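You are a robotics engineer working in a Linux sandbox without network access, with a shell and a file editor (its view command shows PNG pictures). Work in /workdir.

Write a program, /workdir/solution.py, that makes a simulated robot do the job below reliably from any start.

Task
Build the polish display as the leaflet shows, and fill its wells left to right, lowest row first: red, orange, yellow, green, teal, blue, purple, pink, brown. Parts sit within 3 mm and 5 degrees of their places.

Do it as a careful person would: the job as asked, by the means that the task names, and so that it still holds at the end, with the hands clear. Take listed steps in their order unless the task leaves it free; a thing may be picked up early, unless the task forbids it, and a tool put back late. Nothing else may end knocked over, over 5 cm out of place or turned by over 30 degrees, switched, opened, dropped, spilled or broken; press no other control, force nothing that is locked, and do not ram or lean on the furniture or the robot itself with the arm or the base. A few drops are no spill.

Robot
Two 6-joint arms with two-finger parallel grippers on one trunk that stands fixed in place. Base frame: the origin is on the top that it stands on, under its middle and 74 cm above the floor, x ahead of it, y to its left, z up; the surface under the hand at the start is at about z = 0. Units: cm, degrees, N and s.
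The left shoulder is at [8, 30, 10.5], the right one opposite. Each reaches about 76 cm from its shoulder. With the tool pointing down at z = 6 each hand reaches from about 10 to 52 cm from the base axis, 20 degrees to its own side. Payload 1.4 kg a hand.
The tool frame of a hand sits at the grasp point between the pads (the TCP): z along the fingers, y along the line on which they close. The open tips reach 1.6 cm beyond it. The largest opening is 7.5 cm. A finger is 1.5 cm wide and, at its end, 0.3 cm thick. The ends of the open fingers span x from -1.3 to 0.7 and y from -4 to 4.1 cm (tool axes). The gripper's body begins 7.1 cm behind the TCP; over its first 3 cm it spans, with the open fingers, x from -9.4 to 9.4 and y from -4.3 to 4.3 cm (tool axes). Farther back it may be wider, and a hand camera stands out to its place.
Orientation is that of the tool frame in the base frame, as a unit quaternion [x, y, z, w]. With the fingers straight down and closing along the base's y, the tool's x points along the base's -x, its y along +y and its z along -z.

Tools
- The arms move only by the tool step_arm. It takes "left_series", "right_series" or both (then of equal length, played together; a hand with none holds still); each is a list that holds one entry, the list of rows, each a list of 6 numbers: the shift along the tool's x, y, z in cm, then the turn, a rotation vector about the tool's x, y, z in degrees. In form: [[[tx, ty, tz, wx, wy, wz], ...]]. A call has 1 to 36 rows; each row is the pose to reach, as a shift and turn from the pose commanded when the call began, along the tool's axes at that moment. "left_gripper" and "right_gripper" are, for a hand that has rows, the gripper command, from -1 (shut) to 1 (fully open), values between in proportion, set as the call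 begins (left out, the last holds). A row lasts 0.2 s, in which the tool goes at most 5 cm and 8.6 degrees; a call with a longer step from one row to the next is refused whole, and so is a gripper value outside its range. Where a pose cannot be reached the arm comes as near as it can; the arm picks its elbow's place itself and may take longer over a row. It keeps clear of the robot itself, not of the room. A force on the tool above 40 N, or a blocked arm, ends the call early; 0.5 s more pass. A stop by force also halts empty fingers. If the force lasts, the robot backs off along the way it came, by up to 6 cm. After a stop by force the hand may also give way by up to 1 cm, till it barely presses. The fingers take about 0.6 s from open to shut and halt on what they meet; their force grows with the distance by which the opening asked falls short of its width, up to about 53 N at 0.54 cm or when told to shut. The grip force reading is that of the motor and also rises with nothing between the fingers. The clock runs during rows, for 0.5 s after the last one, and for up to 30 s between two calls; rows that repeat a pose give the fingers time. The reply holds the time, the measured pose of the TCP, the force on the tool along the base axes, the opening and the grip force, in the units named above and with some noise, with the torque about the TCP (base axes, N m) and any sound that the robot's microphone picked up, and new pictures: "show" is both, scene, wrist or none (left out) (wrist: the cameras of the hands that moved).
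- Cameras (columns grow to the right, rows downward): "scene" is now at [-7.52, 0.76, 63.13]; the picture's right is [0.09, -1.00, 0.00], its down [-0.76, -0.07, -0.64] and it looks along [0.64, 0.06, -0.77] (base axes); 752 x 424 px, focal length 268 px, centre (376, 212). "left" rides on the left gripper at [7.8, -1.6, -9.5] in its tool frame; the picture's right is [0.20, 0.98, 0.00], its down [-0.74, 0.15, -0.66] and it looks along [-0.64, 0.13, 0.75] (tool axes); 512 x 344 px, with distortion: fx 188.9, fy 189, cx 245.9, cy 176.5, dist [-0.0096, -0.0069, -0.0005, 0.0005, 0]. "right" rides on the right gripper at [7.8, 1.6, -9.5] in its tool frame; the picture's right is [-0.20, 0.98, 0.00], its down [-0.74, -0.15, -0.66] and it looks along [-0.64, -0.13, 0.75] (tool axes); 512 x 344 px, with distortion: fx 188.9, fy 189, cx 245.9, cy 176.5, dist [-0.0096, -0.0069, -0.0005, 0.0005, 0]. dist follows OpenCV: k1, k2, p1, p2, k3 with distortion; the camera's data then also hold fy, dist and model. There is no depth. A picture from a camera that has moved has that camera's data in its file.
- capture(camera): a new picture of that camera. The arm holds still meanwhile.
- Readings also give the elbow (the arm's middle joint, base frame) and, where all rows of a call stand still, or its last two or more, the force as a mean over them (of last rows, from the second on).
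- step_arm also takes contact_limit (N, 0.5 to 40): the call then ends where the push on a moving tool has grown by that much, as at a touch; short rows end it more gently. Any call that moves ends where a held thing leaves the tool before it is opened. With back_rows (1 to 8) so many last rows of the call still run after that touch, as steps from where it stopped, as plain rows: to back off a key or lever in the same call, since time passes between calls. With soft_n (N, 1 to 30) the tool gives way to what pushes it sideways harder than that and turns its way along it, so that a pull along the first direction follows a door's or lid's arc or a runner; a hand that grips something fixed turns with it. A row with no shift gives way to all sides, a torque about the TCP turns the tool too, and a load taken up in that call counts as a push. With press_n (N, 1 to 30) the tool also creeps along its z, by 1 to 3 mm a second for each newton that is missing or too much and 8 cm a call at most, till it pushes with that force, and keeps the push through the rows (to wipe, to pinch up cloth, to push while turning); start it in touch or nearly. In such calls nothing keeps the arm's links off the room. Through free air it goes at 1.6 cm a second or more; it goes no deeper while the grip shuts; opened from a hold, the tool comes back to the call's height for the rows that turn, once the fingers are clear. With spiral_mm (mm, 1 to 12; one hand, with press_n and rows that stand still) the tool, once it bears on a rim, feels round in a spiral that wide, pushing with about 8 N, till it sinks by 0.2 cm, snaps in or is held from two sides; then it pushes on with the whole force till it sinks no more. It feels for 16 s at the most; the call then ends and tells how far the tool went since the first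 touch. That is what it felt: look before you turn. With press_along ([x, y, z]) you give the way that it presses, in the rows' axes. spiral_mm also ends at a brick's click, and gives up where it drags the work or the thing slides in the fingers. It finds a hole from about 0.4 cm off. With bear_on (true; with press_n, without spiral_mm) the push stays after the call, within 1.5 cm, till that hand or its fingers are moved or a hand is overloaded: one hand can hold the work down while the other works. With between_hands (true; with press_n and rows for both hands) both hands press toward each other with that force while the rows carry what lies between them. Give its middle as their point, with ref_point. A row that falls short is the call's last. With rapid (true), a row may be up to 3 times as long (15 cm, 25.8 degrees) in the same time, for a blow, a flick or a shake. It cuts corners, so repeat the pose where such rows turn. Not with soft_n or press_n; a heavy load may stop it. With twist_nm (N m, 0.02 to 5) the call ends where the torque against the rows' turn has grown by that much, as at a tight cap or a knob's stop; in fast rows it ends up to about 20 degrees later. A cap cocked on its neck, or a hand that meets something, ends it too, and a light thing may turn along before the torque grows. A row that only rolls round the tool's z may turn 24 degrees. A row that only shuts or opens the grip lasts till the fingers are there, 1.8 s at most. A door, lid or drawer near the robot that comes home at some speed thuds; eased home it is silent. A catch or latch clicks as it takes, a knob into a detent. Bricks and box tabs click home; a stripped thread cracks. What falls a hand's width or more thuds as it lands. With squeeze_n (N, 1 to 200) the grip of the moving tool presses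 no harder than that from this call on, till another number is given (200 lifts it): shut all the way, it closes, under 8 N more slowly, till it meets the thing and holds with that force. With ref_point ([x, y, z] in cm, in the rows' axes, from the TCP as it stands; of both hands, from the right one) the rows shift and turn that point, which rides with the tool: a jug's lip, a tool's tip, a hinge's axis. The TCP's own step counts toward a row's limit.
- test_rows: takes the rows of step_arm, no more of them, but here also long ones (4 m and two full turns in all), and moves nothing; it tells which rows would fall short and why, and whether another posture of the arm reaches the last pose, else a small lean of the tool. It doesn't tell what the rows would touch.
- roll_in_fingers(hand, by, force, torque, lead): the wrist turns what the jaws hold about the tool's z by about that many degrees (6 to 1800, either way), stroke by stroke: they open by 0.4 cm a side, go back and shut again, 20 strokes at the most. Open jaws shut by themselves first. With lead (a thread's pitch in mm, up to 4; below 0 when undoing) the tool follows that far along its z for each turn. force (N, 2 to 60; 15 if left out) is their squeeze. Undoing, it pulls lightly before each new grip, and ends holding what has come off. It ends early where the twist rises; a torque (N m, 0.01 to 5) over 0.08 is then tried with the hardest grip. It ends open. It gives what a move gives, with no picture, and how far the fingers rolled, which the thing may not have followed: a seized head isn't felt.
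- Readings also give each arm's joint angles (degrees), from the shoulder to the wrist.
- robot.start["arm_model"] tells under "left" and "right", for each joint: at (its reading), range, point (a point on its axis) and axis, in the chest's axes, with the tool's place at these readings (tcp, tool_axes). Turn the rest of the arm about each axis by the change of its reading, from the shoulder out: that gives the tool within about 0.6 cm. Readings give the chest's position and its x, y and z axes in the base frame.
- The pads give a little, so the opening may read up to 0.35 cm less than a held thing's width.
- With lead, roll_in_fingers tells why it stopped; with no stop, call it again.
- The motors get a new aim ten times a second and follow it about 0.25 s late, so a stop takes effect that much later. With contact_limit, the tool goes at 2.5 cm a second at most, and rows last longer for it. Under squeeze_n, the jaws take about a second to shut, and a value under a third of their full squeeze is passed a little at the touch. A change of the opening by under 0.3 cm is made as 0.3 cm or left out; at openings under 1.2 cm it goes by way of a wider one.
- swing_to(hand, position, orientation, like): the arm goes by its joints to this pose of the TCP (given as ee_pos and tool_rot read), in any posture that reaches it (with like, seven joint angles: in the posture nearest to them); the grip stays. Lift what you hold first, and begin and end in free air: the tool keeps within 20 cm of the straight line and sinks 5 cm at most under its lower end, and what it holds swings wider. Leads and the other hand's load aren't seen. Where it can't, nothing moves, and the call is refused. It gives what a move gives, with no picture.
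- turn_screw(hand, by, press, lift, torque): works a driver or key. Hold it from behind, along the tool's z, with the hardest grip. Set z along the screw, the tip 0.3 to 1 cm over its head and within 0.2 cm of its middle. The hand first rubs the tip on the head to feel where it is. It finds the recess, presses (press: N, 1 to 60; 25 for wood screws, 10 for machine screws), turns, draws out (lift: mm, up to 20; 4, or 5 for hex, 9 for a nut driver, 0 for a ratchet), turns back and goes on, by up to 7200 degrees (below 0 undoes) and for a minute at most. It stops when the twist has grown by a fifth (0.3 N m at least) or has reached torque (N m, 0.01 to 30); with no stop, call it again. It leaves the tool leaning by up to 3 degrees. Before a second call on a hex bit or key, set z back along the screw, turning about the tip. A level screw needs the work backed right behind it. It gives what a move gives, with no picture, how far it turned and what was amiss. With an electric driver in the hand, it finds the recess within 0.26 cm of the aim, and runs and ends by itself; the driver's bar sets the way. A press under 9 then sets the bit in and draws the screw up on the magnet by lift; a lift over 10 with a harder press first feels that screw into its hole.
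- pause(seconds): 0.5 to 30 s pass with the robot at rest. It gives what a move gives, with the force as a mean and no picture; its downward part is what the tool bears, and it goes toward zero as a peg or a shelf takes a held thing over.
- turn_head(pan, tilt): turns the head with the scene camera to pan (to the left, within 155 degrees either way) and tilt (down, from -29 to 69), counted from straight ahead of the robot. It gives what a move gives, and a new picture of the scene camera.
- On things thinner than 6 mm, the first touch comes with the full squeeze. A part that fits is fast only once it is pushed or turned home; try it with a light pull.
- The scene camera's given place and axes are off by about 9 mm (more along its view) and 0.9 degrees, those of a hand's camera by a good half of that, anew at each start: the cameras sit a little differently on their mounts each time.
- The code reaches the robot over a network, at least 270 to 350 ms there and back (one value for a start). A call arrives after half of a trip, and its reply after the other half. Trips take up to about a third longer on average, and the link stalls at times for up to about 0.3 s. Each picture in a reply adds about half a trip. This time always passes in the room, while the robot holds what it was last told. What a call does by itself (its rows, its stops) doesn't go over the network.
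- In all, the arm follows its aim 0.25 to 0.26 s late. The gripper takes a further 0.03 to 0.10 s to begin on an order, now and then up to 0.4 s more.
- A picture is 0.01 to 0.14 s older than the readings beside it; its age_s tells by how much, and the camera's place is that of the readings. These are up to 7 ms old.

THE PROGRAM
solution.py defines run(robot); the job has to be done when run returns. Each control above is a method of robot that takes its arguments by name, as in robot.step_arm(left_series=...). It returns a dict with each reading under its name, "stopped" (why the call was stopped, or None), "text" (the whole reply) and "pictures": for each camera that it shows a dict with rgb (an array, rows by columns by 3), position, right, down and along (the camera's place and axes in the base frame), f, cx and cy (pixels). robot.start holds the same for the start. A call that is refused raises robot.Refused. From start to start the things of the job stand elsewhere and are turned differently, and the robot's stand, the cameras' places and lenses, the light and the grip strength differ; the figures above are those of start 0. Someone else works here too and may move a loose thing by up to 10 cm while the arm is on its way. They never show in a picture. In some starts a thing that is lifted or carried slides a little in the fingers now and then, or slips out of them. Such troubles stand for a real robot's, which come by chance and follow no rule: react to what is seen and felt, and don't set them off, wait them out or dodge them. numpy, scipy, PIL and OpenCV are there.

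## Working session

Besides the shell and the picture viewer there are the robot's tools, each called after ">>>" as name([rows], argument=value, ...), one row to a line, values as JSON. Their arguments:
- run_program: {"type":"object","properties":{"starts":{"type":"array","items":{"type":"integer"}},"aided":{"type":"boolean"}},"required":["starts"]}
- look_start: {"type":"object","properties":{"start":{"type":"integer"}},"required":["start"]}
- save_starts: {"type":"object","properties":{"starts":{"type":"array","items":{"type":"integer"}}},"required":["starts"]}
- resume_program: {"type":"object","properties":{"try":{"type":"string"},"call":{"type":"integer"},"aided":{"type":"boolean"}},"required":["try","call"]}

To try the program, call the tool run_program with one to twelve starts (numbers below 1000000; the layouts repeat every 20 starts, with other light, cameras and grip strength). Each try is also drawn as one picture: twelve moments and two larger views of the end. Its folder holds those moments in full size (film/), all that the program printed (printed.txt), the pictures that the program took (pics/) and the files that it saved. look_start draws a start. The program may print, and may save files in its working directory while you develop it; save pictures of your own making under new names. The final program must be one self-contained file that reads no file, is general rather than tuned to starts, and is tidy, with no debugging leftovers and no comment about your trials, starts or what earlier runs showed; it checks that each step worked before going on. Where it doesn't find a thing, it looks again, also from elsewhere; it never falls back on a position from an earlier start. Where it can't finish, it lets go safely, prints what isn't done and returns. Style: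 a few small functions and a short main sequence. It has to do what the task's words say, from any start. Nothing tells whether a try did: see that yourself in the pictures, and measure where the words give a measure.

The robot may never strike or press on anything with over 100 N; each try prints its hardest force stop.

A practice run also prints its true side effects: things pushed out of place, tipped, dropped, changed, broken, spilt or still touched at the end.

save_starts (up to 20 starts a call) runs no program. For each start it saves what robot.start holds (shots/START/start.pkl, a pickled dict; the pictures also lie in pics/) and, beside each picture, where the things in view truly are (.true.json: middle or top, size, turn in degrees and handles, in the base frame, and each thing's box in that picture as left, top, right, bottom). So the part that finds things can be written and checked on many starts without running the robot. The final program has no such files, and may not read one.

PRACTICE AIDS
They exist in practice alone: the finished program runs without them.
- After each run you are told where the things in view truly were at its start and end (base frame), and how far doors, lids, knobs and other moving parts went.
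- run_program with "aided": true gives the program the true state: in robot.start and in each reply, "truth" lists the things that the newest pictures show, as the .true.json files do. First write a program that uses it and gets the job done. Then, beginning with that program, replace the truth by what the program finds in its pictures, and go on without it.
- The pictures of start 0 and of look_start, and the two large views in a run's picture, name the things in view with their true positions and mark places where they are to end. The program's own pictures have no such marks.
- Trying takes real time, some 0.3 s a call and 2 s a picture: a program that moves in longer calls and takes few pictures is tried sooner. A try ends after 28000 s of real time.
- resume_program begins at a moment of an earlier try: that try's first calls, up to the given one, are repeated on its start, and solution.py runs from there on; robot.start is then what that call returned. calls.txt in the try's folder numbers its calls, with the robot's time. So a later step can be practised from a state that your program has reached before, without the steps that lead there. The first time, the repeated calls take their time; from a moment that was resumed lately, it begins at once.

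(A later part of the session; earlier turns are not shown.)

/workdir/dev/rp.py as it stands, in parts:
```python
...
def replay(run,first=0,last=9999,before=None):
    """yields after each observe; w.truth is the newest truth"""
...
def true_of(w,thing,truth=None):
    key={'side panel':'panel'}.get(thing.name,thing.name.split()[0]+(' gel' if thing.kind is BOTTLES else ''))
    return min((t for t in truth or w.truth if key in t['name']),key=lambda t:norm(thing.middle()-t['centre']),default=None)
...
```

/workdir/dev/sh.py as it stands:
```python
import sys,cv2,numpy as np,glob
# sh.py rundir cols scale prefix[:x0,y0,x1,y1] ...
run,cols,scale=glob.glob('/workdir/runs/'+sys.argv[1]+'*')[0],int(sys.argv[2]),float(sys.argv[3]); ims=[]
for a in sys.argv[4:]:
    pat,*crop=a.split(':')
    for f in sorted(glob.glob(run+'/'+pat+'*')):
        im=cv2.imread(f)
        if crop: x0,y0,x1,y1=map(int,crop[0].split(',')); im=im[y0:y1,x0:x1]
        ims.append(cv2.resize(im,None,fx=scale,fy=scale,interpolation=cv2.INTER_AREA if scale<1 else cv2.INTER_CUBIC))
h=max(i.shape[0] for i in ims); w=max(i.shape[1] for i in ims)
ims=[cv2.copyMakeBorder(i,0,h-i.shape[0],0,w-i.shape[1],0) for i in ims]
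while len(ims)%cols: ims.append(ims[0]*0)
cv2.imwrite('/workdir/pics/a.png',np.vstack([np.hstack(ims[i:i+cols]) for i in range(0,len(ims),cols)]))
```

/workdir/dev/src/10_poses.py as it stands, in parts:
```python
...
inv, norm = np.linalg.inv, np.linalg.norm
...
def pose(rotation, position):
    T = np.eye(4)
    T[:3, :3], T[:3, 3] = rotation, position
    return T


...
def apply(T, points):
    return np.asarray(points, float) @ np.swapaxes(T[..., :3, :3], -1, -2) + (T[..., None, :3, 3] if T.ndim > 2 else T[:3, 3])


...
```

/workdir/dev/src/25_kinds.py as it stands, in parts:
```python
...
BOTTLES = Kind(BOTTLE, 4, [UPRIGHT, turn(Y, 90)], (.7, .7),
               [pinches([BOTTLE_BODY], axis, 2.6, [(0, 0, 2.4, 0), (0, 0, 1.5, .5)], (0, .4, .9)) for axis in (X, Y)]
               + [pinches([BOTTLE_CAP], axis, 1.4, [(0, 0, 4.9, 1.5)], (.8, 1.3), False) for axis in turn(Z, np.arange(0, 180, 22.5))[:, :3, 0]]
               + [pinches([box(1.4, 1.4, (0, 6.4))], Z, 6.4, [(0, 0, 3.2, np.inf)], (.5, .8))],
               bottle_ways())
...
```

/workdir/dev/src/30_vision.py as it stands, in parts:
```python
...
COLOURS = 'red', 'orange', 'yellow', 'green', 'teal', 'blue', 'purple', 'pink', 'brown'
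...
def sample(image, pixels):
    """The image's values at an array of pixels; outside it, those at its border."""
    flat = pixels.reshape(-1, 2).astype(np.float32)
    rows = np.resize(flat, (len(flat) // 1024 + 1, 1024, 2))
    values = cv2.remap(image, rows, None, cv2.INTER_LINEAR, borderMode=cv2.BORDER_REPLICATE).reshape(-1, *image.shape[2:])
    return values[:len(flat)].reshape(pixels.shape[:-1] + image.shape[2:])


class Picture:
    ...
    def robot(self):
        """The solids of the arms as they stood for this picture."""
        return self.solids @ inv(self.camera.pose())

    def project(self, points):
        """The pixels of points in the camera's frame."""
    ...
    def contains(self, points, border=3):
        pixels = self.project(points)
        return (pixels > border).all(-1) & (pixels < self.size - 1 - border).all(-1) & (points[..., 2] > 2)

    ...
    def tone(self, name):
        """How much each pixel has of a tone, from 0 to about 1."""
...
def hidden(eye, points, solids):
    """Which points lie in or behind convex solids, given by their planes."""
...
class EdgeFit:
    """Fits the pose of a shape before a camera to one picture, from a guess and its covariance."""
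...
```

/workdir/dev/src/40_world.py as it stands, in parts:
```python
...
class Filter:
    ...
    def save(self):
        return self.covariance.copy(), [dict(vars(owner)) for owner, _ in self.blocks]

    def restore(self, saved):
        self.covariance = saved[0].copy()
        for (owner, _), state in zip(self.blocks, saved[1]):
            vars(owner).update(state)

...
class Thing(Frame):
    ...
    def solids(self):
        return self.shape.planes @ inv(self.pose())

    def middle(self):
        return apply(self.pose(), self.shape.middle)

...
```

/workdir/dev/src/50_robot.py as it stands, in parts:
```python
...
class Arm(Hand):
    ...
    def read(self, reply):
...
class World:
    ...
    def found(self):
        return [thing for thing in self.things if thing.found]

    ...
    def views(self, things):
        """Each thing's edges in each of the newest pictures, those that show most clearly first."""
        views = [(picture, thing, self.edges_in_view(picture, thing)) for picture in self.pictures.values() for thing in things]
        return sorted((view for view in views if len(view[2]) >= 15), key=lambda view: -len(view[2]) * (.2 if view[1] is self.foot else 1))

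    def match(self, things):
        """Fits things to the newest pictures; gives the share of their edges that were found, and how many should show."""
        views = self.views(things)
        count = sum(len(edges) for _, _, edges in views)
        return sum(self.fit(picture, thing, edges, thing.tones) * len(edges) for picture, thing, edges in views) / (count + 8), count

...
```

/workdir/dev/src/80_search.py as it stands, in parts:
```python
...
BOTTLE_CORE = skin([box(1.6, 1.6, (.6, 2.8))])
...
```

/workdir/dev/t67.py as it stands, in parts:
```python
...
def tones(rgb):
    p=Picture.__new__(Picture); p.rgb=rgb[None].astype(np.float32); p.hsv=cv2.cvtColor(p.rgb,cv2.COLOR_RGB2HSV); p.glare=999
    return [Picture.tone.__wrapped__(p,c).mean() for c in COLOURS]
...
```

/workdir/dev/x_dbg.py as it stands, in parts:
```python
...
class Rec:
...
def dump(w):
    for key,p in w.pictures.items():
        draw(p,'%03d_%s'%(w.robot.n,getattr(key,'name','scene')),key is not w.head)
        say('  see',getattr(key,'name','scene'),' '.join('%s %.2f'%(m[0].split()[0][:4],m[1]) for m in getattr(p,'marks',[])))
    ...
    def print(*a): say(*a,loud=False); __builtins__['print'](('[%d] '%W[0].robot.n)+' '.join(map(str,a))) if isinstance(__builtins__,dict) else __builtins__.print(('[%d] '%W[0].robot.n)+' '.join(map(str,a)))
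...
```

View /workdir/pics/a.png

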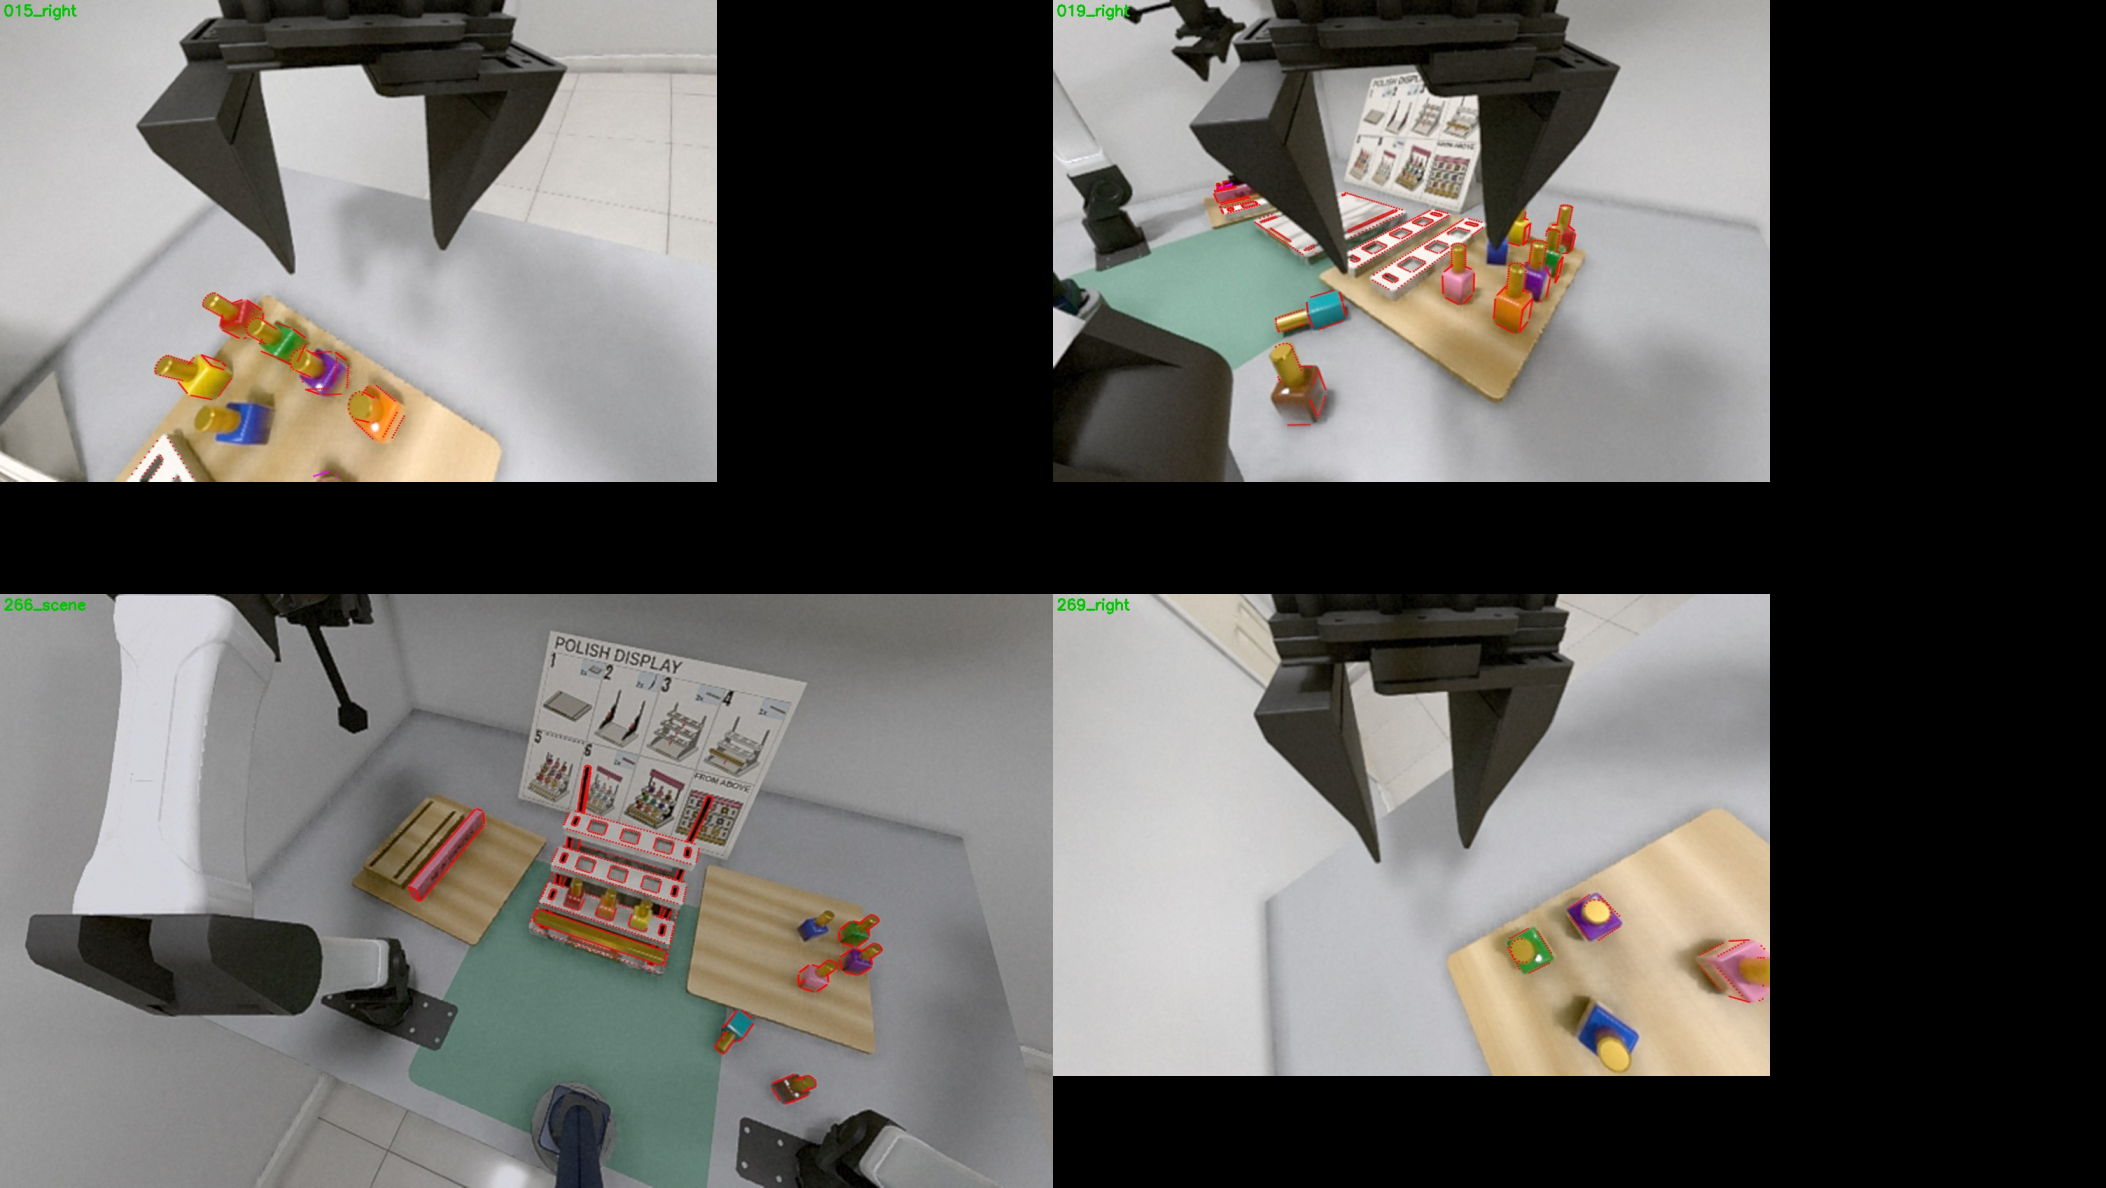

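```bash
cd /workdir; sed -n 45,70p runs/048_start55/log.txt | cut -c1-220; cat dev/rp.py; cat dev/src/40_world.py | sed -n 150,204p; cat /tmp/mc.txt | tail -3
```

```text
[8]   detect brown bottle hint [ 46.28 -33.67   3.6 ]  2.0s
[8]   detect header hint [34.64 33.74  2.12]  1.8s
[11]   see right foot 0.99 shel 0.93 shel 0.99 shel 1.00
[11]   detect side panel FOUND T[35.2, 43.9, 11.0] y-98 t0 d[ 0.33 -0.02 -0.56] t0  4.3s
[11]   detect side panel hint [35.52 39.31 11.21]  4.1s
[11]   detect rail FOUND T[33.2, 29.1, 1.7] y-8 t0 d[ 0.35 -0.03 -0.36] t0  2.6s
[11]   detect red bottle hint [ 48.13 -33.72   3.39]  2.9s
[11]   detect orange bottle hint [ 31.92 -34.7    3.21]  2.9s
[11]   detect green bottle hint [ 42.18 -34.38   3.5 ]  2.5s
[11]   detect teal bottle FOUND T[19.2, -17.5, 1.3] y-30 t90 d[ 0.18 -0.22  0.31] t89  3.2s
[11]   detect purple bottle hint [ 37.49 -34.73   2.86]  3.2s
[11]   detect brown bottle hint [ 46.28 -33.67   3.6 ]  4.1s
[11]   detect header FOUND -  1.9s
[13]   see left foot 0.99 side 0.88 shel 0.94 shel 0.90 shel 0.99 rail 0.84 blue 0.42 blue 0.55 blue 0.65 blue 0.75 blue 0.70 pink 0.36 pink 0.95 pink 0.86 head 0.89
[13]   detect side panel FOUND T[34.5, 38.6, 11.0] y-98 t0 d[ 0.21 -0.27 -0.27] t0  4.0s
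[13]   detect red bottle hint [ 48.   -33.94   3.48]  3.6s
[13]   detect orange bottle hint [ 31.84 -34.89   3.09]  3.4s
[13]   detect green bottle hint [ 41.23 -34.07   3.76]  3.5s
[13]   detect purple bottle hint [ 36.67 -34.6    3.6 ]  3.9s
[13]   detect brown bottle hint [ 46.28 -33.67   3.6 ]  3.2s
[15]   see right shel 0.99 yell 0.90 blue 0.04 blue 0.63 blue 0.61 pink 0.00
[15]   detect red bottle FOUND T[48.0, -33.2, 4.0] y128 t0 d[-0.11 -0.19 -0.16] t0  3.5s
[15]   detect orange bottle FOUND T[31.4, -33.9, 4.0] y-90 t0 d[ 0.07 -0.1  -0.24] t0  3.3s
[15]   detect green bottle hint [ 41.23 -34.07   3.76]  2.3s
[15]   detect purple bottle FOUND T[36.6, -33.9, 4.0] y-90 t0 d[ 0.09 -0.07 -0.27] t0  4.0s
[15]   detect brown bottle hint [ 14.57 -25.43   3.28]  3.0s
# offline replay of the estimator: exec this, then  for w,n,target,res in replay('026_start4'): ...
exec(open('/workdir/dev/lib.py').read()); exec(open('/workdir/dev/state.py').read())
class Dummy:
    def __init__(s,start): s.start=start
_fit=World.fit
def _dfit(self,picture,frame,edges,tones,least=SEEN):
    share=_fit(self,picture,frame,edges,tones,least)
    if len(edges)>=15: picture.__dict__.setdefault('marks',[]).append((getattr(frame,'name','?'),share,frame,edges))
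    return share
World.fit=_dfit
def overlay(p,name='',k=2,flip=True):
    im=cv2.resize((255*(np.clip(p.rgb[...,::-1],0,255)/255.)**.75).astype(np.uint8),None,fx=k,fy=k,interpolation=cv2.INTER_CUBIC)
    for _,share,frame,edges in {m[2]:m for m in getattr(p,'marks',[])}.values():
        b=p.project(apply(inv(p.camera.pose())@frame.pose(),edges[:,:3]))
        for q in b: cv2.circle(im,tuple(int(round(v*16)) for v in np.clip((q+.5)*k-.5,-9e3,9e3)),10,(0,0,255) if share>SEEN else (255,0,255),-1,cv2.LINE_AA,4)
    if flip: im=cv2.rotate(im,cv2.ROTATE_180)
    cv2.putText(im,name,(5,22),0,.7,(0,200,0),2); return im
def shares(w): return ' | '.join(getattr(k,'name','scene')[0]+': '+' '.join('%s %.2f'%(m[0][:4],m[1]) for m in getattr(p,'marks',[])) for k,p in w.pictures.items())
def load_run(run):
    d=glob.glob('/workdir/runs/'+run+'*')[0]
    f=open(d+'/rec.pkl','rb'); L=pickle.load(f)
    if isinstance(L,tuple):
        L=[L]
        try:
            while True: L.append(pickle.load(f))
        except Exception: pass
    return L,pickle.load(open(d+'/events.pkl','rb'))
def replay(run,first=0,last=9999,before=None):
    """yields after each observe; w.truth is the newest truth"""
    L,EV=load_run(run); w=World(Dummy(L[0][2])); w.steps=list_steps(w); w.L=L; w.truth=[]
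    at=max([i for i,e in enumerate(EV) if e[0]=='snap' and e[1]<=first] or [0])
    for e in EV[at:]:
        if e[1]>last: break
        if e[0]=='snap': set_state(w,e[2]); continue
        name,n,o,a,k,seats=e; o,a,k=dec(w,o),dec(w,a),dec(w,k)
        for t,s in zip(w.things,seats): t.seat=s
        if name=='take':
            w.take(L[n][2]); w.truth=L[n][2].get('truth') or w.truth; continue
        if name=='release' and not o.held: continue
        if name=='observe' and before: before(w,n,a)
        r=getattr(o,name)(*a,**k)
        if name=='observe': yield w,n,a[0] if a else None,r
    w.done=True; yield w,-1,None,None
def true_of(w,thing,truth=None):
    key={'side panel':'panel'}.get(thing.name,thing.name.split()[0]+(' gel' if thing.kind is BOTTLES else ''))
    return min((t for t in truth or w.truth if key in t['name']),key=lambda t:norm(thing.middle()-t['centre']),default=None)
def error(w,thing):
    """error of the centre (foot axes) and the yaw, relative to the foot"""
    t=true_of(w,thing); f=true_of(w,w.foot) or true_of(w,w.foot,w.L[0][2]['truth'])
    if t is None or norm(thing.middle()-t['centre'])>4: return None
    F=shift(*f['centre'])@turn(Z,f['yaw']+90)@shift(z=-.9); E=inv(w.foot.pose())@thing.pose()
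    d=apply(E,thing.shape.middle)-apply(inv(F),t['centre'])
    yaw=np.degrees(np.arctan2(-E[0,1],E[1,1]))-(t['yaw']-f['yaw'])
    return np.r_[d,(yaw+45)%90-45,np.degrees(np.arccos(np.clip(E[2,2],-1,1)))-t['tilt']]
        self.reading, self.joints, self.mix = reading, joints, self.mixing(joints)

    def shake(self, keep, size=1):
        """Keeps a share of the play in each joint and draws the rest anew, in a multiple of its usual size."""
        keep = np.r_[np.ones(12), keep]
        self.errors = self.errors * keep
        self.filter.fade(self.block, keep, np.r_[np.zeros(12), self.PLAY * size] * np.sqrt(1 - keep ** 2))

    def mixing(self, joints):
        """The matrix that turns the errors into degrees at each joint."""
        frames, torques = chain(joints, self.side), np.zeros(6)
        for link, point, mass in self.MASSES:
            place = apply(frames[link], point)
            for j in range(min(link + 1, 6)):
                (x, y, _), axis = place - frames[j][:3, 3], frames[j][:3, :3] @ AXES[j]
                torques[j] += .098 * mass * (x * axis[1] - y * axis[0])
        return np.hstack([np.eye(6), np.diag(torques), np.eye(6)])

    def misplacement(self):
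        return self.stand.pose() @ shift(-6, -self.side * SHOULDER_Y)

    def true_joints(self):
        return self.joints + self.mix @ self.errors

    def frames(self, joints=None):
        """The frames of the links and the tool, as they are or at other true joint angles."""
        return self.misplacement() @ np.array(chain(self.true_joints() if joints is None else joints, self.side))

    def pose(self):
        return self.frames()[6]

    def twists(self):
        frames = self.frames()[:6]
        axes = np.einsum('nij,nj->ni', frames[:, :3, :3], AXES)
        twists = self.stand.twists()
        twists[:, self.block] = np.c_[np.cross(frames[:, :3, 3], axes), axes].T @ self.mix * DEG
        return twists

    def nudge(self, step):
        self.errors = self.errors + step

    def solve(self, tools):
        """The true joint angles of true poses of the tool."""
        return solve_joints(inv(self.misplacement()) @ tools, self.side)

    def joint_room(self, joints):
        """Degrees left to the nearest joint limit, or to where the wrist comes over the shoulder and the arm would flip."""
        joints = joints - self.errors[:6]
        upper, fore, hand = np.moveaxis(np.cumsum(joints[..., 1:4], -1), -1, 0) * DEG
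        out = UPPER_ARM * np.sin(upper) + FOREARM * np.cos(fore) - WRIST * np.sin(hand)
        return np.minimum(np.minimum(joints - JOINT_LOW, JOINT_HIGH - joints).min(-1), 3 * (out - 4))

    def readings_at(self, joints):
        """The poses that the motors read at a series of true joint angles."""
        return chain(np.array([q - self.mixing(q) @ self.errors for q in joints]), self.side)[6]
17 18 
18 34 FAIL red boL104(60,-7); FAIL red boL105(58,-12)
19 22 blocker teal bL39(13,-20)
```

```bash
cd /workdir; python3 dev/sh.py 048_start55 1 1 d013_left; cat dev/t40.py | head -40
```

```text
exec(open('/workdir/dev/rp.py').read())
import resource
for run in sys.argv[1:]:
    t0=time.time(); R={}
    for w,n,t,r in replay(run):
        if t is None or norm((t.middle()-w.foot.middle())[:2])>13 or t.parent is w.ground or len(w.pictures)<2: continue
        e=error(w,t)
        if e is not None and t.pose()[2,2]>.9: R.setdefault((t.name.split()[-1],'held' if t.parent in w.arms else 'set'),[]).append(e)
    print(run,'%.0fs'%(time.time()-t0),resource.getrusage(0).ru_maxrss//1024,'MB')
    for k,v in R.items(): v=np.array(v); print('  %-18s n%3d'%(' '.join(k),len(v)),'mean',v.mean(0),'rms',np.sqrt((v**2).mean(0)),'max',np.abs(v).max(0))
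```

View /workdir/pics/a.png

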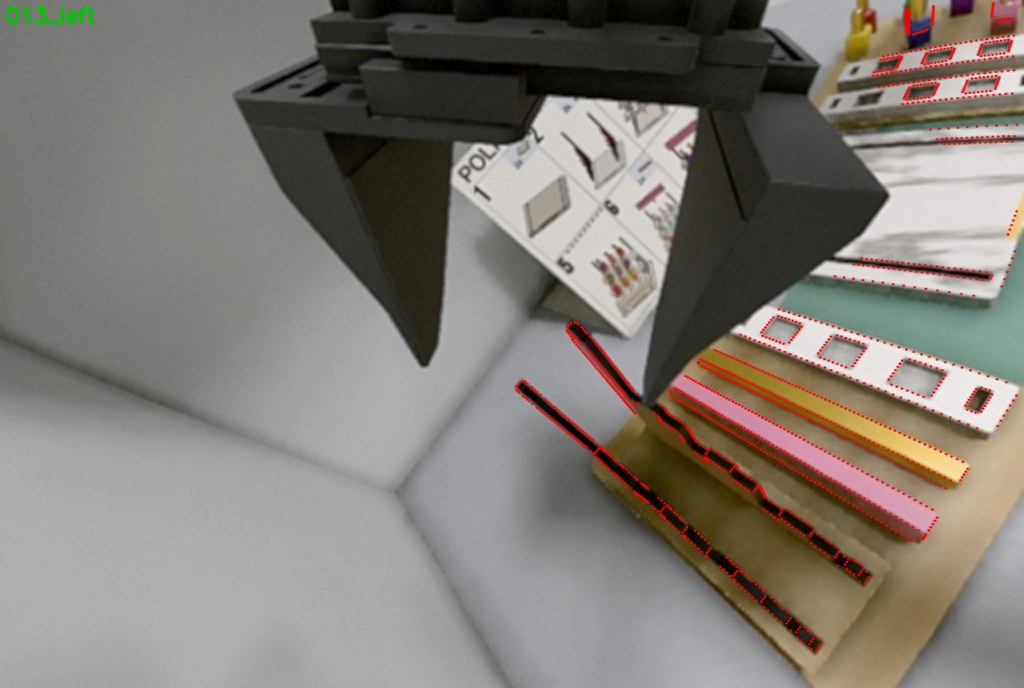

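```bash
cd /workdir; cat > dev/t70.py <<'E'
# stats of jumps over recorded runs: raw count, thinned count, share before/after, distance moved, error before/after
exec(open('/workdir/dev/rp.py').read())
_tr=World.track
def tr(self,thing,riders=(),good=.7):
    m0=thing.middle(); views=self.views([thing,*riders]); t=true_of(self,thing)
    thin=sum(len(EdgeFit(p,e,(),inv(p.camera.pose())@th.pose(),None).edges) for p,th,e in views)
    b=self.filter.save(); s0,c0=self.match([thing,*riders]); self.filter.restore(b)
    r=_tr(self,thing,riders,good); m1=thing.middle()
    if views and thing.kind.loose and (s0<good):
        e=(lambda m:norm(m-t['centre']) if t else -1)
        print('  %-13s %s raw %3d thin %3d dist %s share %.2f -> %.2f moved %.1f err %.1f -> %.1f'%(thing.name,'H' if thing.parent in self.arms else 'g' if thing.parent is self.ground else 'f',c0,thin,[int(norm(p.camera.pose()[:3,3]-m0)) for p,_,_ in views],s0,r[0],norm(m1-m0),e(m0),e(m1)))
    return r
World.track=tr
for run in sys.argv[1:]:
    print(run)
    for w,n,t,r in replay(run): pass
E
export OMP_NUM_THREADS=1; (python3 dev/t70.py 048_start26 048_start50 > /tmp/a.txt 2>&1 & python3 dev/t70.py 048_start55 048_start57 > /tmp/b.txt 2>&1; wait); cat /tmp/a.txt /tmp/b.txt | cut -c1-120 | head -120; cat dev/src/20_shapes.py | sed -n 1,153p
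```

```text
048_start26
  side panel    g raw  97 thin  97 dist [8] share 0.67 -> 0.69 moved 0.1 err 0.4 -> 0.5
  side panel    f raw 441 thin 337 dist [30, 14] share 0.89 -> 0.89 moved 0.0 err 0.4 -> 0.4
  side panel    g raw 102 thin 102 dist [8] share 0.70 -> 0.70 moved 0.0 err 0.6 -> 0.6
  side panel    g raw 101 thin 101 dist [8] share 0.68 -> 0.68 moved 0.0 err 0.6 -> 0.7
  side panel    H raw 156 thin 129 dist [32, 8] share 0.63 -> 0.66 moved 0.0 err 0.3 -> 0.3
  side panel    f raw 358 thin 281 dist [32, 14] share 0.80 -> 0.80 moved 0.0 err 0.4 -> 0.4
  purple bottle g raw  50 thin  46 dist [18] share 0.42 -> 0.42 moved 0.0 err 0.4 -> 0.4
  pink bottle   g raw 107 thin 107 dist [10] share 0.35 -> 0.35 moved 0.0 err 0.3 -> 0.3
  rail          g raw 126 thin 118 dist [12] share 0.70 -> 0.70 moved 0.0 err 0.4 -> 0.4
  blue bottle   g raw  73 thin  38 dist [27] share 0.38 -> 0.36 moved 0.0 err 0.3 -> 0.3
  blue bottle   g raw  40 thin  23 dist [23] share 0.00 -> 0.00 moved 0.0 err 0.3 -> 0.3
  red bottle    g raw  44 thin  38 dist [14] share 0.68 -> 0.68 moved 0.0 err 0.1 -> 0.1
  blue bottle   g raw  15 thin   8 dist [21] share 0.00 -> 0.00 moved 0.0 err 0.3 -> 0.3
  blue bottle   g raw  16 thin   9 dist [21] share 0.00 -> 0.00 moved 0.0 err 0.3 -> 0.3
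  red bottle    H raw 125 thin 111 dist [12, 27] share 0.68 -> 0.68 moved 0.0 err 0.2 -> 0.3
  red bottle    H raw  76 thin  71 dist [12, 28] share 0.45 -> 0.48 moved 0.0 err 0.3 -> 0.3
  red bottle    f raw 149 thin 113 dist [28, 19] share 0.73 -> 0.73 moved 0.0 err 0.4 -> 0.4
  orange bottle g raw  90 thin  59 dist [21] share 0.70 -> 0.70 moved 0.0 err 0.3 -> 0.3
  orange bottle g raw  90 thin  72 dist [16] share 0.69 -> 0.69 moved 0.0 err 0.3 -> 0.3
  orange bottle g raw  86 thin  74 dist [13] share 0.66 -> 0.66 moved 0.0 err 0.3 -> 0.3
  orange bottle H raw  83 thin  57 dist [13, 31] share 0.69 -> 0.69 moved 0.0 err 0.3 -> 0.3
  orange bottle f raw 145 thin 104 dist [32, 18] share 0.83 -> 0.83 moved 0.0 err 0.4 -> 0.3
  yellow bottle H raw 152 thin 115 dist [21, 13] share 0.66 -> 0.66 moved 0.0 err 0.2 -> 0.2
  yellow bottle H raw 153 thin 135 dist [13, 13] share 0.69 -> 0.69 moved 0.0 err 0.2 -> 0.2
  yellow bottle H raw 153 thin 136 dist [13, 13] share 0.68 -> 0.68 moved 0.0 err 0.2 -> 0.2
  yellow bottle H raw 153 thin 133 dist [13, 13] share 0.67 -> 0.67 moved 0.0 err 0.2 -> 0.2
  yellow bottle f raw 155 thin 109 dist [28, 21] share 0.74 -> 0.74 moved 0.0 err 0.3 -> 0.3
  green bottle  H raw 136 thin 124 dist [12, 25] share 0.69 -> 0.68 moved 0.1 err 0.3 -> 0.3
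  green bottle  H raw 134 thin 118 dist [12, 25] share 0.69 -> 0.69 moved 0.0 err 0.3 -> 0.3
  green bottle  H raw 102 thin  90 dist [12, 25] share 0.51 -> 0.56 moved 0.0 err 0.3 -> 0.3
  green bottle  f raw 135 thin 102 dist [19, 25] share 0.80 -> 0.80 moved 0.1 err 0.4 -> 0.3
  pink bottle   g raw  78 thin  41 dist [28] share 0.47 -> 0.47 moved 0.0 err 0.2 -> 0.2
  pink bottle   g raw  23 thin  15 dist [24] share 0.05 -> 0.05 moved 0.0 err 0.2 -> 0.2
  teal bottle   g raw  89 thin  72 dist [15] share 0.51 -> 0.56 moved 0.0 err 0.3 -> 0.4
  teal bottle   g raw  79 thin  74 dist [12] share 0.58 -> 0.55 moved 0.1 err 0.4 -> 0.4
  teal bottle   H raw 100 thin  92 dist [12, 24] share 0.62 -> 0.62 moved 0.0 err 0.3 -> 0.3
  teal bottle   H raw 100 thin  92 dist [12, 24] share 0.65 -> 0.65 moved 0.0 err 0.3 -> 0.3
  teal bottle   H raw  67 thin  62 dist [12, 24] share 0.56 -> 0.56 moved 0.2 err 0.3 -> 0.3
  teal bottle   f raw 145 thin 107 dist [19, 24] share 0.80 -> 0.80 moved 0.1 err 0.4 -> 0.3
  blue bottle   g raw  89 thin  68 dist [19] share 0.58 -> 0.58 moved 0.0 err 0.2 -> 0.2
  blue bottle   g raw  89 thin  75 dist [14] share 0.42 -> 0.42 moved 0.0 err 0.2 -> 0.2
  purple bottle g raw  88 thin  86 dist [9] share 0.41 -> 0.42 moved 0.0 err 0.2 -> 0.2
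  blue bottle   g raw  88 thin  84 dist [12] share 0.56 -> 0.56 moved 0.0 err 0.2 -> 0.2
  blue bottle   H raw 130 thin 109 dist [12, 26] share 0.70 -> 0.72 moved 0.0 err 0.3 -> 0.3
  blue bottle   H raw  82 thin  79 dist [12, 27] share 0.58 -> 0.53 moved 0.1 err 0.3 -> 0.3
  blue bottle   f raw 125 thin  92 dist [19, 27] share 0.72 -> 0.72 moved 0.0 err 0.3 -> 0.4
  purple bottle g raw  83 thin  81 dist [15] share 0.67 -> 0.67 moved 0.0 err 0.2 -> 0.2
  pink bottle   g raw  71 thin  71 dist [7] share 0.42 -> 0.42 moved 0.0 err 0.2 -> 0.2
  purple bottle g raw  74 thin  74 dist [12] share 0.41 -> 0.41 moved 0.0 err 0.2 -> 0.2
  purple bottle H raw  85 thin  70 dist [26, 12] share 0.60 -> 0.60 moved 0.0 err 0.3 -> 0.3
  purple bottle f raw 159 thin 117 dist [25, 20] share 0.80 -> 0.80 moved 0.1 err 0.4 -> 0.3
  pink bottle   g raw  82 thin  66 dist [20] share 0.64 -> 0.67 moved 0.0 err 0.2 -> 0.2
  pink bottle   g raw  88 thin  78 dist [15] share 0.60 -> 0.60 moved 0.0 err 0.2 -> 0.2
  pink bottle   g raw  80 thin  80 dist [12] share 0.42 -> 0.42 moved 0.0 err 0.2 -> 0.2
  pink bottle   g raw  74 thin  74 dist [12] share 0.36 -> 0.36 moved 0.0 err 0.2 -> 0.2
  pink bottle   g raw  74 thin  74 dist [12] share 0.33 -> 0.33 moved 0.0 err 0.2 -> 0.2
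  pink bottle   H raw 112 thin  94 dist [12, 26] share 0.68 -> 0.68 moved 0.0 err 0.3 -> 0.3
  pink bottle   H raw 110 thin  94 dist [12, 26] share 0.70 -> 0.70 moved 0.0 err 0.4 -> 0.3
  pink bottle   H raw 110 thin  93 dist [12, 26] share 0.68 -> 0.68 moved 0.0 err 0.2 -> 0.2
  pink bottle   H raw  57 thin  55 dist [12, 26] share 0.35 -> 0.35 moved 0.0 err 0.3 -> 0.3
  pink bottle   f raw 157 thin 115 dist [26, 20] share 0.77 -> 0.77 moved 0.1 err 0.3 -> 0.3
048_start50
  side panel    f raw 418 thin 308 dist [30, 15] share 0.85 -> 0.85 moved 0.0 err 0.3 -> 0.3
  side panel    H raw 300 thin 263 dist [30, 9] share 0.61 -> 0.61 moved 0.0 err 0.3 -> 0.3
  side panel    H raw 305 thin 264 dist [30, 9] share 0.59 -> 0.59 moved 0.0 err 0.2 -> 0.2
  side panel    H raw 306 thin 264 dist [30, 9] share 0.61 -> 0.61 moved 0.0 err 0.2 -> 0.2
  side panel    H raw 307 thin 266 dist [30, 9] share 0.61 -> 0.62 moved 0.0 err 0.2 -> 0.2
  side panel    H raw 307 thin 264 dist [30, 9] share 0.62 -> 0.62 moved 0.0 err 0.2 -> 0.2
  side panel    f raw 359 thin 293 dist [29, 15] share 0.84 -> 0.84 moved 0.0 err 0.2 -> 0.2
  red bottle    g raw  77 thin  66 dist [16] share 0.49 -> 0.49 moved 0.0 err 0.2 -> 0.2
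  pink bottle   g raw  84 thin  83 dist [9] share 0.47 -> 0.45 moved 0.0 err 0.3 -> 0.3
  pink bottle   g raw  84 thin  84 dist [9] share 0.46 -> 0.47 moved 0.0 err 0.3 -> 0.3
  red bottle    g raw  74 thin  64 dist [16] share 0.48 -> 0.48 moved 0.0 err 0.2 -> 0.2
  shelf         f raw 417 thin 380 dist [27, 18] share 0.88 -> 0.88 moved 0.0 err 0.3 -> 0.3
  shelf         f raw 403 thin 367 dist [26, 16] share 0.83 -> 0.83 moved 0.0 err 0.3 -> 0.2
  rail          g raw 132 thin 123 dist [16] share 0.63 -> 0.63 moved 0.0 err 0.3 -> 0.3
  rail          g raw 132 thin 124 dist [13] share 0.66 -> 0.66 moved 0.0 err 0.3 -> 0.3
  rail          f raw 238 thin 165 dist [35, 21] share 0.83 -> 0.83 moved 0.0 err 0.2 -> 0.2
  red bottle    g raw  89 thin  71 dist [15] share 0.68 -> 0.68 moved 0.0 err 0.2 -> 0.2
  purple bottle g raw  21 thin  16 dist [20] share 0.32 -> 0.32 moved 0.0 err 0.3 -> 0.3
  pink bottle   g raw  65 thin  65 dist [8] share 0.38 -> 0.39 moved 0.0 err 0.3 -> 0.3
  red bottle    g raw  88 thin  84 dist [13] share 0.69 -> 0.69 moved 0.0 err 0.2 -> 0.2
  red bottle    H raw 106 thin  97 dist [13, 24] share 0.65 -> 0.65 moved 0.2 err 0.2 -> 0.2
  red bottle    H raw 106 thin  95 dist [13, 24] share 0.68 -> 0.68 moved 0.0 err 0.2 -> 0.2
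  red bottle    H raw 107 thin  96 dist [13, 24] share 0.69 -> 0.69 moved 0.0 err 0.2 -> 0.2
  red bottle    H raw 107 thin 100 dist [13, 24] share 0.67 -> 0.67 moved 0.0 err 0.2 -> 0.2
  red bottle    H raw 108 thin 100 dist [13, 24] share 0.64 -> 0.64 moved 0.0 err 0.2 -> 0.2
  red bottle    H raw  74 thin  69 dist [13, 24] share 0.51 -> 0.53 moved 0.0 err 0.2 -> 0.3
  red bottle    f raw 141 thin 109 dist [20, 24] share 0.82 -> 0.82 moved 0.1 err 0.2 -> 0.2
  blue bottle   g raw  62 thin  46 dist [17] share 0.36 -> 0.36 moved 0.0 err 0.2 -> 0.2
  pink bottle   g raw  97 thin  95 dist [7] share 0.41 -> 0.39 moved 0.0 err 0.3 -> 0.3
  blue bottle   g raw  62 thin  50 dist [17] share 0.34 -> 0.34 moved 0.0 err 0.2 -> 0.2
  pink bottle   g raw  95 thin  94 dist [7] share 0.38 -> 0.37 moved 0.0 err 0.3 -> 0.3
  blue bottle   g raw  60 thin  48 dist [17] share 0.29 -> 0.29 moved 0.0 err 0.2 -> 0.2
  pink bottle   g raw 104 thin 102 dist [7] share 0.37 -> 0.46 moved 0.0 err 0.3 -> 0.3
  orange bottle H raw 107 thin  91 dist [12, 26] share 0.66 -> 0.66 moved 0.2 err 0.4 -> 0.3
  orange bottle H raw  55 thin  54 dist [13] share 0.47 -> 0.47 moved 0.1 err 0.3 -> 0.3
  orange bottle f raw 151 thin  98 dist [26, 20] share 0.77 -> 0.77 moved 0.0 err 0.2 -> 0.2
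  purple bottle g raw  90 thin  71 dist [15] share 0.40 -> 0.38 moved 0.0 err 0.3 -> 0.3
  purple bottle g raw  90 thin  75 dist [15] share 0.45 -> 0.46 moved 0.0 err 0.3 -> 0.3
  yellow bottle f raw 117 thin  92 dist [29, 20] share 0.74 -> 0.74 moved 0.0 err 0.3 -> 0.3
  purple bottle g raw  55 thin  54 dist [13] share 0.49 -> 0.49 moved 0.0 err 0.4 -> 0.3
  purple bottle g raw  41 thin  41 dist [9] share 0.45 -> 0.46 moved 0.0 err 0.3 -> 0.3
  green bottle  g raw  66 thin  58 dist [14] share 0.65 -> 0.65 moved 0.0 err 0.3 -> 0.3
  green bottle  g raw  66 thin  58 dist [14] share 0.65 -> 0.65 moved 0.0 err 0.3 -> 0.3
  green bottle  H raw 115 thin  93 dist [12, 35] share 0.58 -> 0.58 moved 0.0 err 0.3 -> 0.3
  green bottle  H raw 114 thin  93 dist [12, 35] share 0.58 -> 0.58 moved 0.0 err 0.3 -> 0.3
  green bottle  H raw  57 thin  57 dist [12] share 0.47 -> 0.44 moved 0.1 err 0.3 -> 0.3
  green bottle  f raw 157 thin 100 dist [35, 20] share 0.82 -> 0.82 moved 0.0 err 0.3 -> 0.2
  teal bottle   g raw  89 thin  63 dist [20] share 0.64 -> 0.64 moved 0.2 err 0.3 -> 0.5
  teal bottle   g raw  89 thin  71 dist [15] share 0.70 -> 0.70 moved 0.1 err 0.5 -> 0.5
  brown bottle  g raw 112 thin  99 dist [19] share 0.39 -> 0.41 moved 0.0 err 0.3 -> 0.3
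  teal bottle   H raw 101 thin  92 dist [13, 26] share 0.67 -> 0.67 moved 0.1 err 0.4 -> 0.3
  teal bottle   H raw  97 thin  83 dist [13, 26] share 0.60 -> 0.60 moved 0.0 err 0.2 -> 0.2
  teal bottle   H raw  51 thin  50 dist [13] share 0.49 -> 0.49 moved 0.0 err 0.2 -> 0.2
  teal bottle   f raw 147 thin 109 dist [27, 20] share 0.70 -> 0.70 moved 0.0 err 0.2 -> 0.2
  blue bottle   g raw  89 thin  68 dist [21] share 0.45 -> 0.45 moved 0.0 err 0.2 -> 0.2
  blue bottle   g raw  88 thin  75 dist [16] share 0.59 -> 0.76 moved 0.8 err 0.2 -> 0.6
  pink bottle   g raw  53 thin  53 dist [9] share 0.36 -> 0.40 moved 0.0 err 0.3 -> 0.3
# ---------------------------------------------------------------- shapes

def box(x, y, z):
    """A box from its three ranges; a single number is a size about zero."""
    return np.array([(-r / 2, r / 2) if np.isscalar(r) else r for r in (x, y, z)], float)


def corners(b):
    return np.array(list(itertools.product(*b)))


def planes(points):
    """The six faces of a box or wedge with these corners, as rows (normal, offset)."""
    return np.unique(ConvexHull(points).equations.round(4), axis=0)


def spaced(low, high, step):
    return np.linspace(low, high, max(2, int(np.ceil((high - low) / step)) + 1))


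def skin(boxes, step=.8):
    """Points all over the faces of boxes."""
    grids = [np.stack(np.meshgrid(*(spaced(*r, step) for r in b), indexing='ij'), -1).reshape(-1, 3) for b in boxes]
    return np.vstack([g[((g == b[:, 0]) | (g == b[:, 1])).any(1)] for g, b in zip(grids, boxes)])


def edge(a, b, face1, face2, radius=0., tone=0, rim=0, gloss=0., step=.3):
    """Points along an edge, as rows: place, direction, the normals of its two faces, its rounding, the index of
    the tone that it bounds, whether it is a rim (seen on face 1, which is lighter than what lies toward face 2) or
    shows only as an outline, and the sine of the angle under which its faces only mirror their surroundings."""
    a, b = np.array(a, float), np.array(b, float)
    n = max(2, round(norm(b - a) / step))
    places = a + (b - a) * ((np.arange(n)[:, None] + 1) / (n + 1))
    return np.c_[places, np.tile(np.r_[unit(b - a), face1, face2, radius, tone, rim, gloss], (n, 1))]


def outline(boxes, radius=0., gloss=0., step=.3):
    """The outer edges of boxes that touch each other."""
    rows = []
    for b in boxes:
        for k, s, t in itertools.product(range(3), (0, 1), (0, 1)):
            i, j = (k + 1) % 3, (k + 2) % 3
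            ends = np.zeros((2, 3))
            ends[:, k] = b[k] + (radius, -radius)
            ends[:, i], ends[:, j] = b[i, s] - (2 * s - 1) * radius, b[j, t] - (2 * t - 1) * radius
            e = edge(*ends, np.eye(3)[i] * (2 * s - 1), np.eye(3)[j] * (2 * t - 1), radius, gloss=gloss, step=step)
            touching = sum(((e[:, :3] > o[:, 0] - .1) & (e[:, :3] < o[:, 1] + .1)).all(1) for o in boxes)
            rows.append(e[touching == 1])
    return np.vstack(rows)


def rim(x, y, length, width, z, hole, inset=0., step=.3, face=Z):
    """The edges of a rectangle on a light face: the face's own border, or that of a darker hole in it."""
    rows = []
    for out, reach, along, half in ((X, length / 2, Y, width / 2), (Y, width / 2, X, length / 2)):
        for s in (-1, 1):
            middle, run = (x, y, z) + s * reach * out, (half - inset) * along
            rows.append(edge(middle - run, middle + run, face, -s * out if hole else s * out, rim=1, step=step))
    return np.vstack(rows)


def cylinder(radius, low, high, tone):
    """The outline of an upright cylinder and of its top."""
    rows = [edge((0, 0, low), (0, 0, high), a, b, radius, tone) for a, b in ((X, Y), (Y, -X), (-X, -Y), (-Y, X))]
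    for out in turn(Z, np.arange(0, 360, 20))[:, :3, 0]:
        rows.append([np.r_[radius * out + high * Z, np.cross(Z, out), Z, out, 0, tone, 0, 0]])
    return np.vstack(rows)


class Shape:
    """Boxes, the edges by which they are found, and further edges by which they can be followed."""

    def __init__(self, boxes, marks, others=()):
        self.boxes, self.marks, self.edges = np.array(boxes), np.vstack(marks), np.vstack([*marks, *others])
        self.planes = np.array([planes(corners(b)) for b in boxes])
        self.balls = np.pad(skin(boxes), ((0, 0), (0, 1)))
        self.bounds = np.c_[self.boxes[..., 0].min(0), self.boxes[..., 1].max(0)]
        self.middle = self.bounds.mean(1)


SLOT_Y, SLOT_FLOOR, FOOT_TOP, TRAY_TOP = 8.8, .5, 1.8, .8
WELL_FLOOR, SHELF_TOP, BOTTLE_SHOULDER = .6, 1.6, 3.4
WELL_Y = (5.2, 0., -5.2)
# The steps of a panel from front to back: their ends and height, and the middle, length and top of the tab on each.
STEPS = ((-9.2, -7.4, 2.1, -8.4, .8, 3.4), (-7.4, -2.4, 3.5, -4.9, 2., 4.8), (-2.4, 2.6, 7., .1, 2., 8.3),
         (2.6, 7.6, 10.5, 5.1, 2., 11.8), (7.6, 9.2, 18.8, 8.4, .8, 20.1))
PANEL_BOXES = [b for front, back, height, x, length, top in STEPS for b in (
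    box((front, back), .8, (0, height)), box((x - length / 2, x + length / 2), .8, (height, top)))]
BOTTLE_BODY, BOTTLE_CAP = box(2.6, 2.6, (0, BOTTLE_SHOULDER)), box(1.4, 1.4, (BOTTLE_SHOULDER, 6.4))
POLE, RACK = box((-9, 2.5), 7, (0, 70)), box(21, 5.6, (-1, 1.8))
WALLS = box((35, 99), 300, 200), box(300, (57, 99), 200)  # behind and to the left of the foot's middle

FOOT = Shape([box(20, 22, (0, FOOT_TOP))],
             [rim(0, 0, 20, 22, FOOT_TOP, False, .6, .8), edge((-9.24, -4.5, FOOT_TOP), (-9.24, 4.5, FOOT_TOP), Z, -X, rim=1, step=.6)]
             + [rim(0, y, 18.44, .84, FOOT_TOP, True, step=.4) for y in (-SLOT_Y, SLOT_Y)])
LEAFLET = Shape([box(30, 43, (-.4, 0))], [rim(0, 0, 30, 43, 0, False, .6, 1.)])
PANEL = Shape(PANEL_BOXES, [outline(PANEL_BOXES, gloss=.25)])
WELL_RIMS = np.vstack([rim(0, y, 2.68, 2.68, SHELF_TOP, True, step=.4) for y in WELL_Y])
SHELF_RIMS = [[rim(0, 0, 4.2, 20.6, z, False, .3, .5, face)] + [rim(0, y, 2.06, .86, z, True, face=face) for y in (-SLOT_Y, SLOT_Y)]
              for z, face in ((SHELF_TOP, Z), (0, -Z))]
SHELF = Shape([box(4.2, 20.6, (0, SHELF_TOP))], [*SHELF_RIMS[0], WELL_RIMS], SHELF_RIMS[1])
RAIL = Shape([box(1.6, 20.6, (0, 1.8))], [outline([box(1.6, 20.6, (0, 1.8))], .08, .1)])
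HEADER = Shape([box(1.6, 20.6, (0, 3.6))], [outline([box(1.6, 20.6, (0, 3.6))], .08, .3)])
BOTTLE = Shape([BOTTLE_BODY, BOTTLE_CAP], [outline([BOTTLE_BODY], .33, .36, .2), cylinder(.7, BOTTLE_SHOULDER + .3, 6.4, 1)])

# The finger on the tool's +y side, with its inner face at y = 0: its sections from tip to root, each as z, the
# far and the near x, and the inner and the outer y; and the line that its camera sees around it.
FINGER_SECTIONS = np.array([(1.55, -.6, .6, 0, .27), (-1.2, -3.3, .6, 0, .75), (-5, -8, .7, .3, 2.4), (-7.1, -9.4, .7, .3, 2.4)])
FINGER_LINE = np.array([(-3.27, .1, -1.5), (-.6, 0, 1.55), (.6, 0, 1.52), (.6, .27, 1.52), (.6, .75, -1.17), (.6, 2, -4.2)])
FULL_OPENING = 7.5


def finger_edges(opening):
    """The outline of both fingers, in the form that seen_edges() gives."""
    inward = ((1, 1, -1), (0, 1, -1), -Z, -Y, -Y)
    rows = np.vstack([edge(a, b, way, (0, 1, 0), step=.2)[:, :11] for a, b, way in zip(FINGER_LINE, FINGER_LINE[1:], inward)])
    rows[:, 1] += opening / 2
    return np.vstack([rows, rows * np.r_[np.tile((1, -1, 1), 3), 1, 1]])


class Body:
    """A moving part of the robot: solids that hide and block, and balls (middle, radius) that may bump."""

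    def __init__(self, solids, balls):
        self.planes, self.balls = np.array([planes(points) for points in solids]), np.array(balls, float)


def finger(side):
    def section(z, far, near, inner, outer, step):
        return [(x, side * y, z, 0) for x in spaced(far, near, step) for y in spaced(inner, outer, step)]
    pairs = list(zip(FINGER_SECTIONS, FINGER_SECTIONS[1:]))
    return Body([np.array(section(*a, 99) + section(*b, 99))[:, :3] for a, b in pairs],
                [ball for a, b in pairs for cut in np.linspace(a, b, 4) for ball in section(*cut, .8 if a[0] > 0 else 1.3)])


def rods(*specs):
    """A body of rods, each given by its two ends and its radius."""
    return Body([corners(np.c_[np.minimum(a, b) - r, np.maximum(a, b) + r]) for a, b, r in specs],
                [(*p, r) for a, b, r in specs for p in np.linspace(a, b, int(1.5 * norm(np.subtract(b, a)) / r) + 1)])


FINGERS = {1: finger(1), -1: finger(-1)}
PALM_BOX = box((-9.4, .7), 9.4, (-10, -6.1))
PALM = Body([corners(PALM_BOX)], np.pad(skin([PALM_BOX], 1.3), ((0, 0), (0, 1)), constant_values=.4))
CAMERA_MOUNT = {s: pose(Rotation.from_matrix([(.2025 * s, -.7391, -.6424), (.9793, .1525 * s, .1333 * s), (0, -.656, .7547)]).as_matrix(),
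                        (7.78, -1.615 * s, -9.5)) for s in (1, -1)}
CAMERA_BODY = {s: rods(((8.7, -1.8 * s, -10.5), (8.7, -1.8 * s, -10.5), 2.1), ((0, -s, -11.7), (7, -s, -11.7), 1.2)) for s in (1, -1)}
CAMERA_SOLIDS = (7, 8)  # their places among all solids of an arm
# The links, by the index of their frame in chain().
LINK_BODIES = {0: rods(((0, 0, -7), (0, 0, -1), 4)), 1: rods(*(((0, y, 0), (0, y, UPPER_ARM), 3.6) for y in (-1.2, 1.2))),
               2: rods(((0, 0, .7), (FOREARM, 0, .7), 4.2)), 3: rods(((4, 0, -WRIST), (7, 0, -WRIST), 3.6)), 5: rods(((0, 0, 1), (0, 0, -5), 3.2))}
```

```bash
cd /workdir; ls runs/*/rec.pkl | wc -l; ls runs/*/events.pkl | cut -d/ -f2 | tr '\n' ' '; cat > dev/t71.py <<'E'
# colour margins of bottles in every view of recorded runs
exec(open('/workdir/dev/rp.py').read())
out=[]
for run in sys.argv[1:]:
  try:
    for w,n,t,r in replay(run):
        for p in w.pictures.values():
            for th in w.found():
                if th.kind is not BOTTLES or th.parent is not w.ground: continue
                tr=true_of(w,th)
                if tr is None or norm(tr['centre']-th.middle())>.9: continue
                cam=p.camera.pose(); pts=apply(th.pose(),BOTTLE_CORE); pts=pts[p.contains(apply(inv(cam),pts))]
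                if len(pts)<10: continue
                sol=np.vstack([o.solids() for o in w.found() if o is not th]+[p.robot(),th.solids()[1:]])
                pts=pts[~hidden(cam[:3,3],pts,sol)]
                if len(pts)<10: continue
                a=np.array([sample(p.tone(c),p.project(apply(inv(cam),pts))).mean() for c in COLOURS])
                out.append((run,n,COLOURS.index(th.tones[0]),th is t,norm(cam[:3,3]-th.middle()),len(pts),a))
  except Exception as e: print(run,'ERR',repr(e)[:80])
pickle.dump(out,open('/tmp/col_%s.pkl'%sys.argv[1],'wb'))
E
export OMP_NUM_THREADS=1; (timeout 550 python3 dev/t71.py 048_start26 048_start50 043_start26 043_start30 041_start31 041_start32 040_start20 040_start21 > /tmp/a.txt 2>&1 & timeout 550 python3 dev/t71.py 048_start55 048_start57 043_start35 043_start37 040_start23 040_start25 039_start18 039_start13 > /tmp/b.txt 2>&1; wait); cat /tmp/a.txt /tmp/b.txt | head
```

```text
57
026_start4 026_start7 026_start8 026_start9 028_start9 029_start9 030_start9 034_start9 035_start9 036_start9 037_start9 038_start7 039_start13 039_start14 039_start16 039_start18 040_start20 040_start21 040_start23 040_start25 041_start26 041_start30 041_start31 041_start32 042_start26 042_start30 042_start35 042_start37 043_start26 043_start30 043_start35 043_start37 047_start46 047_start6 047_start66 048_start26 048_start50 048_start55 048_start57 
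```

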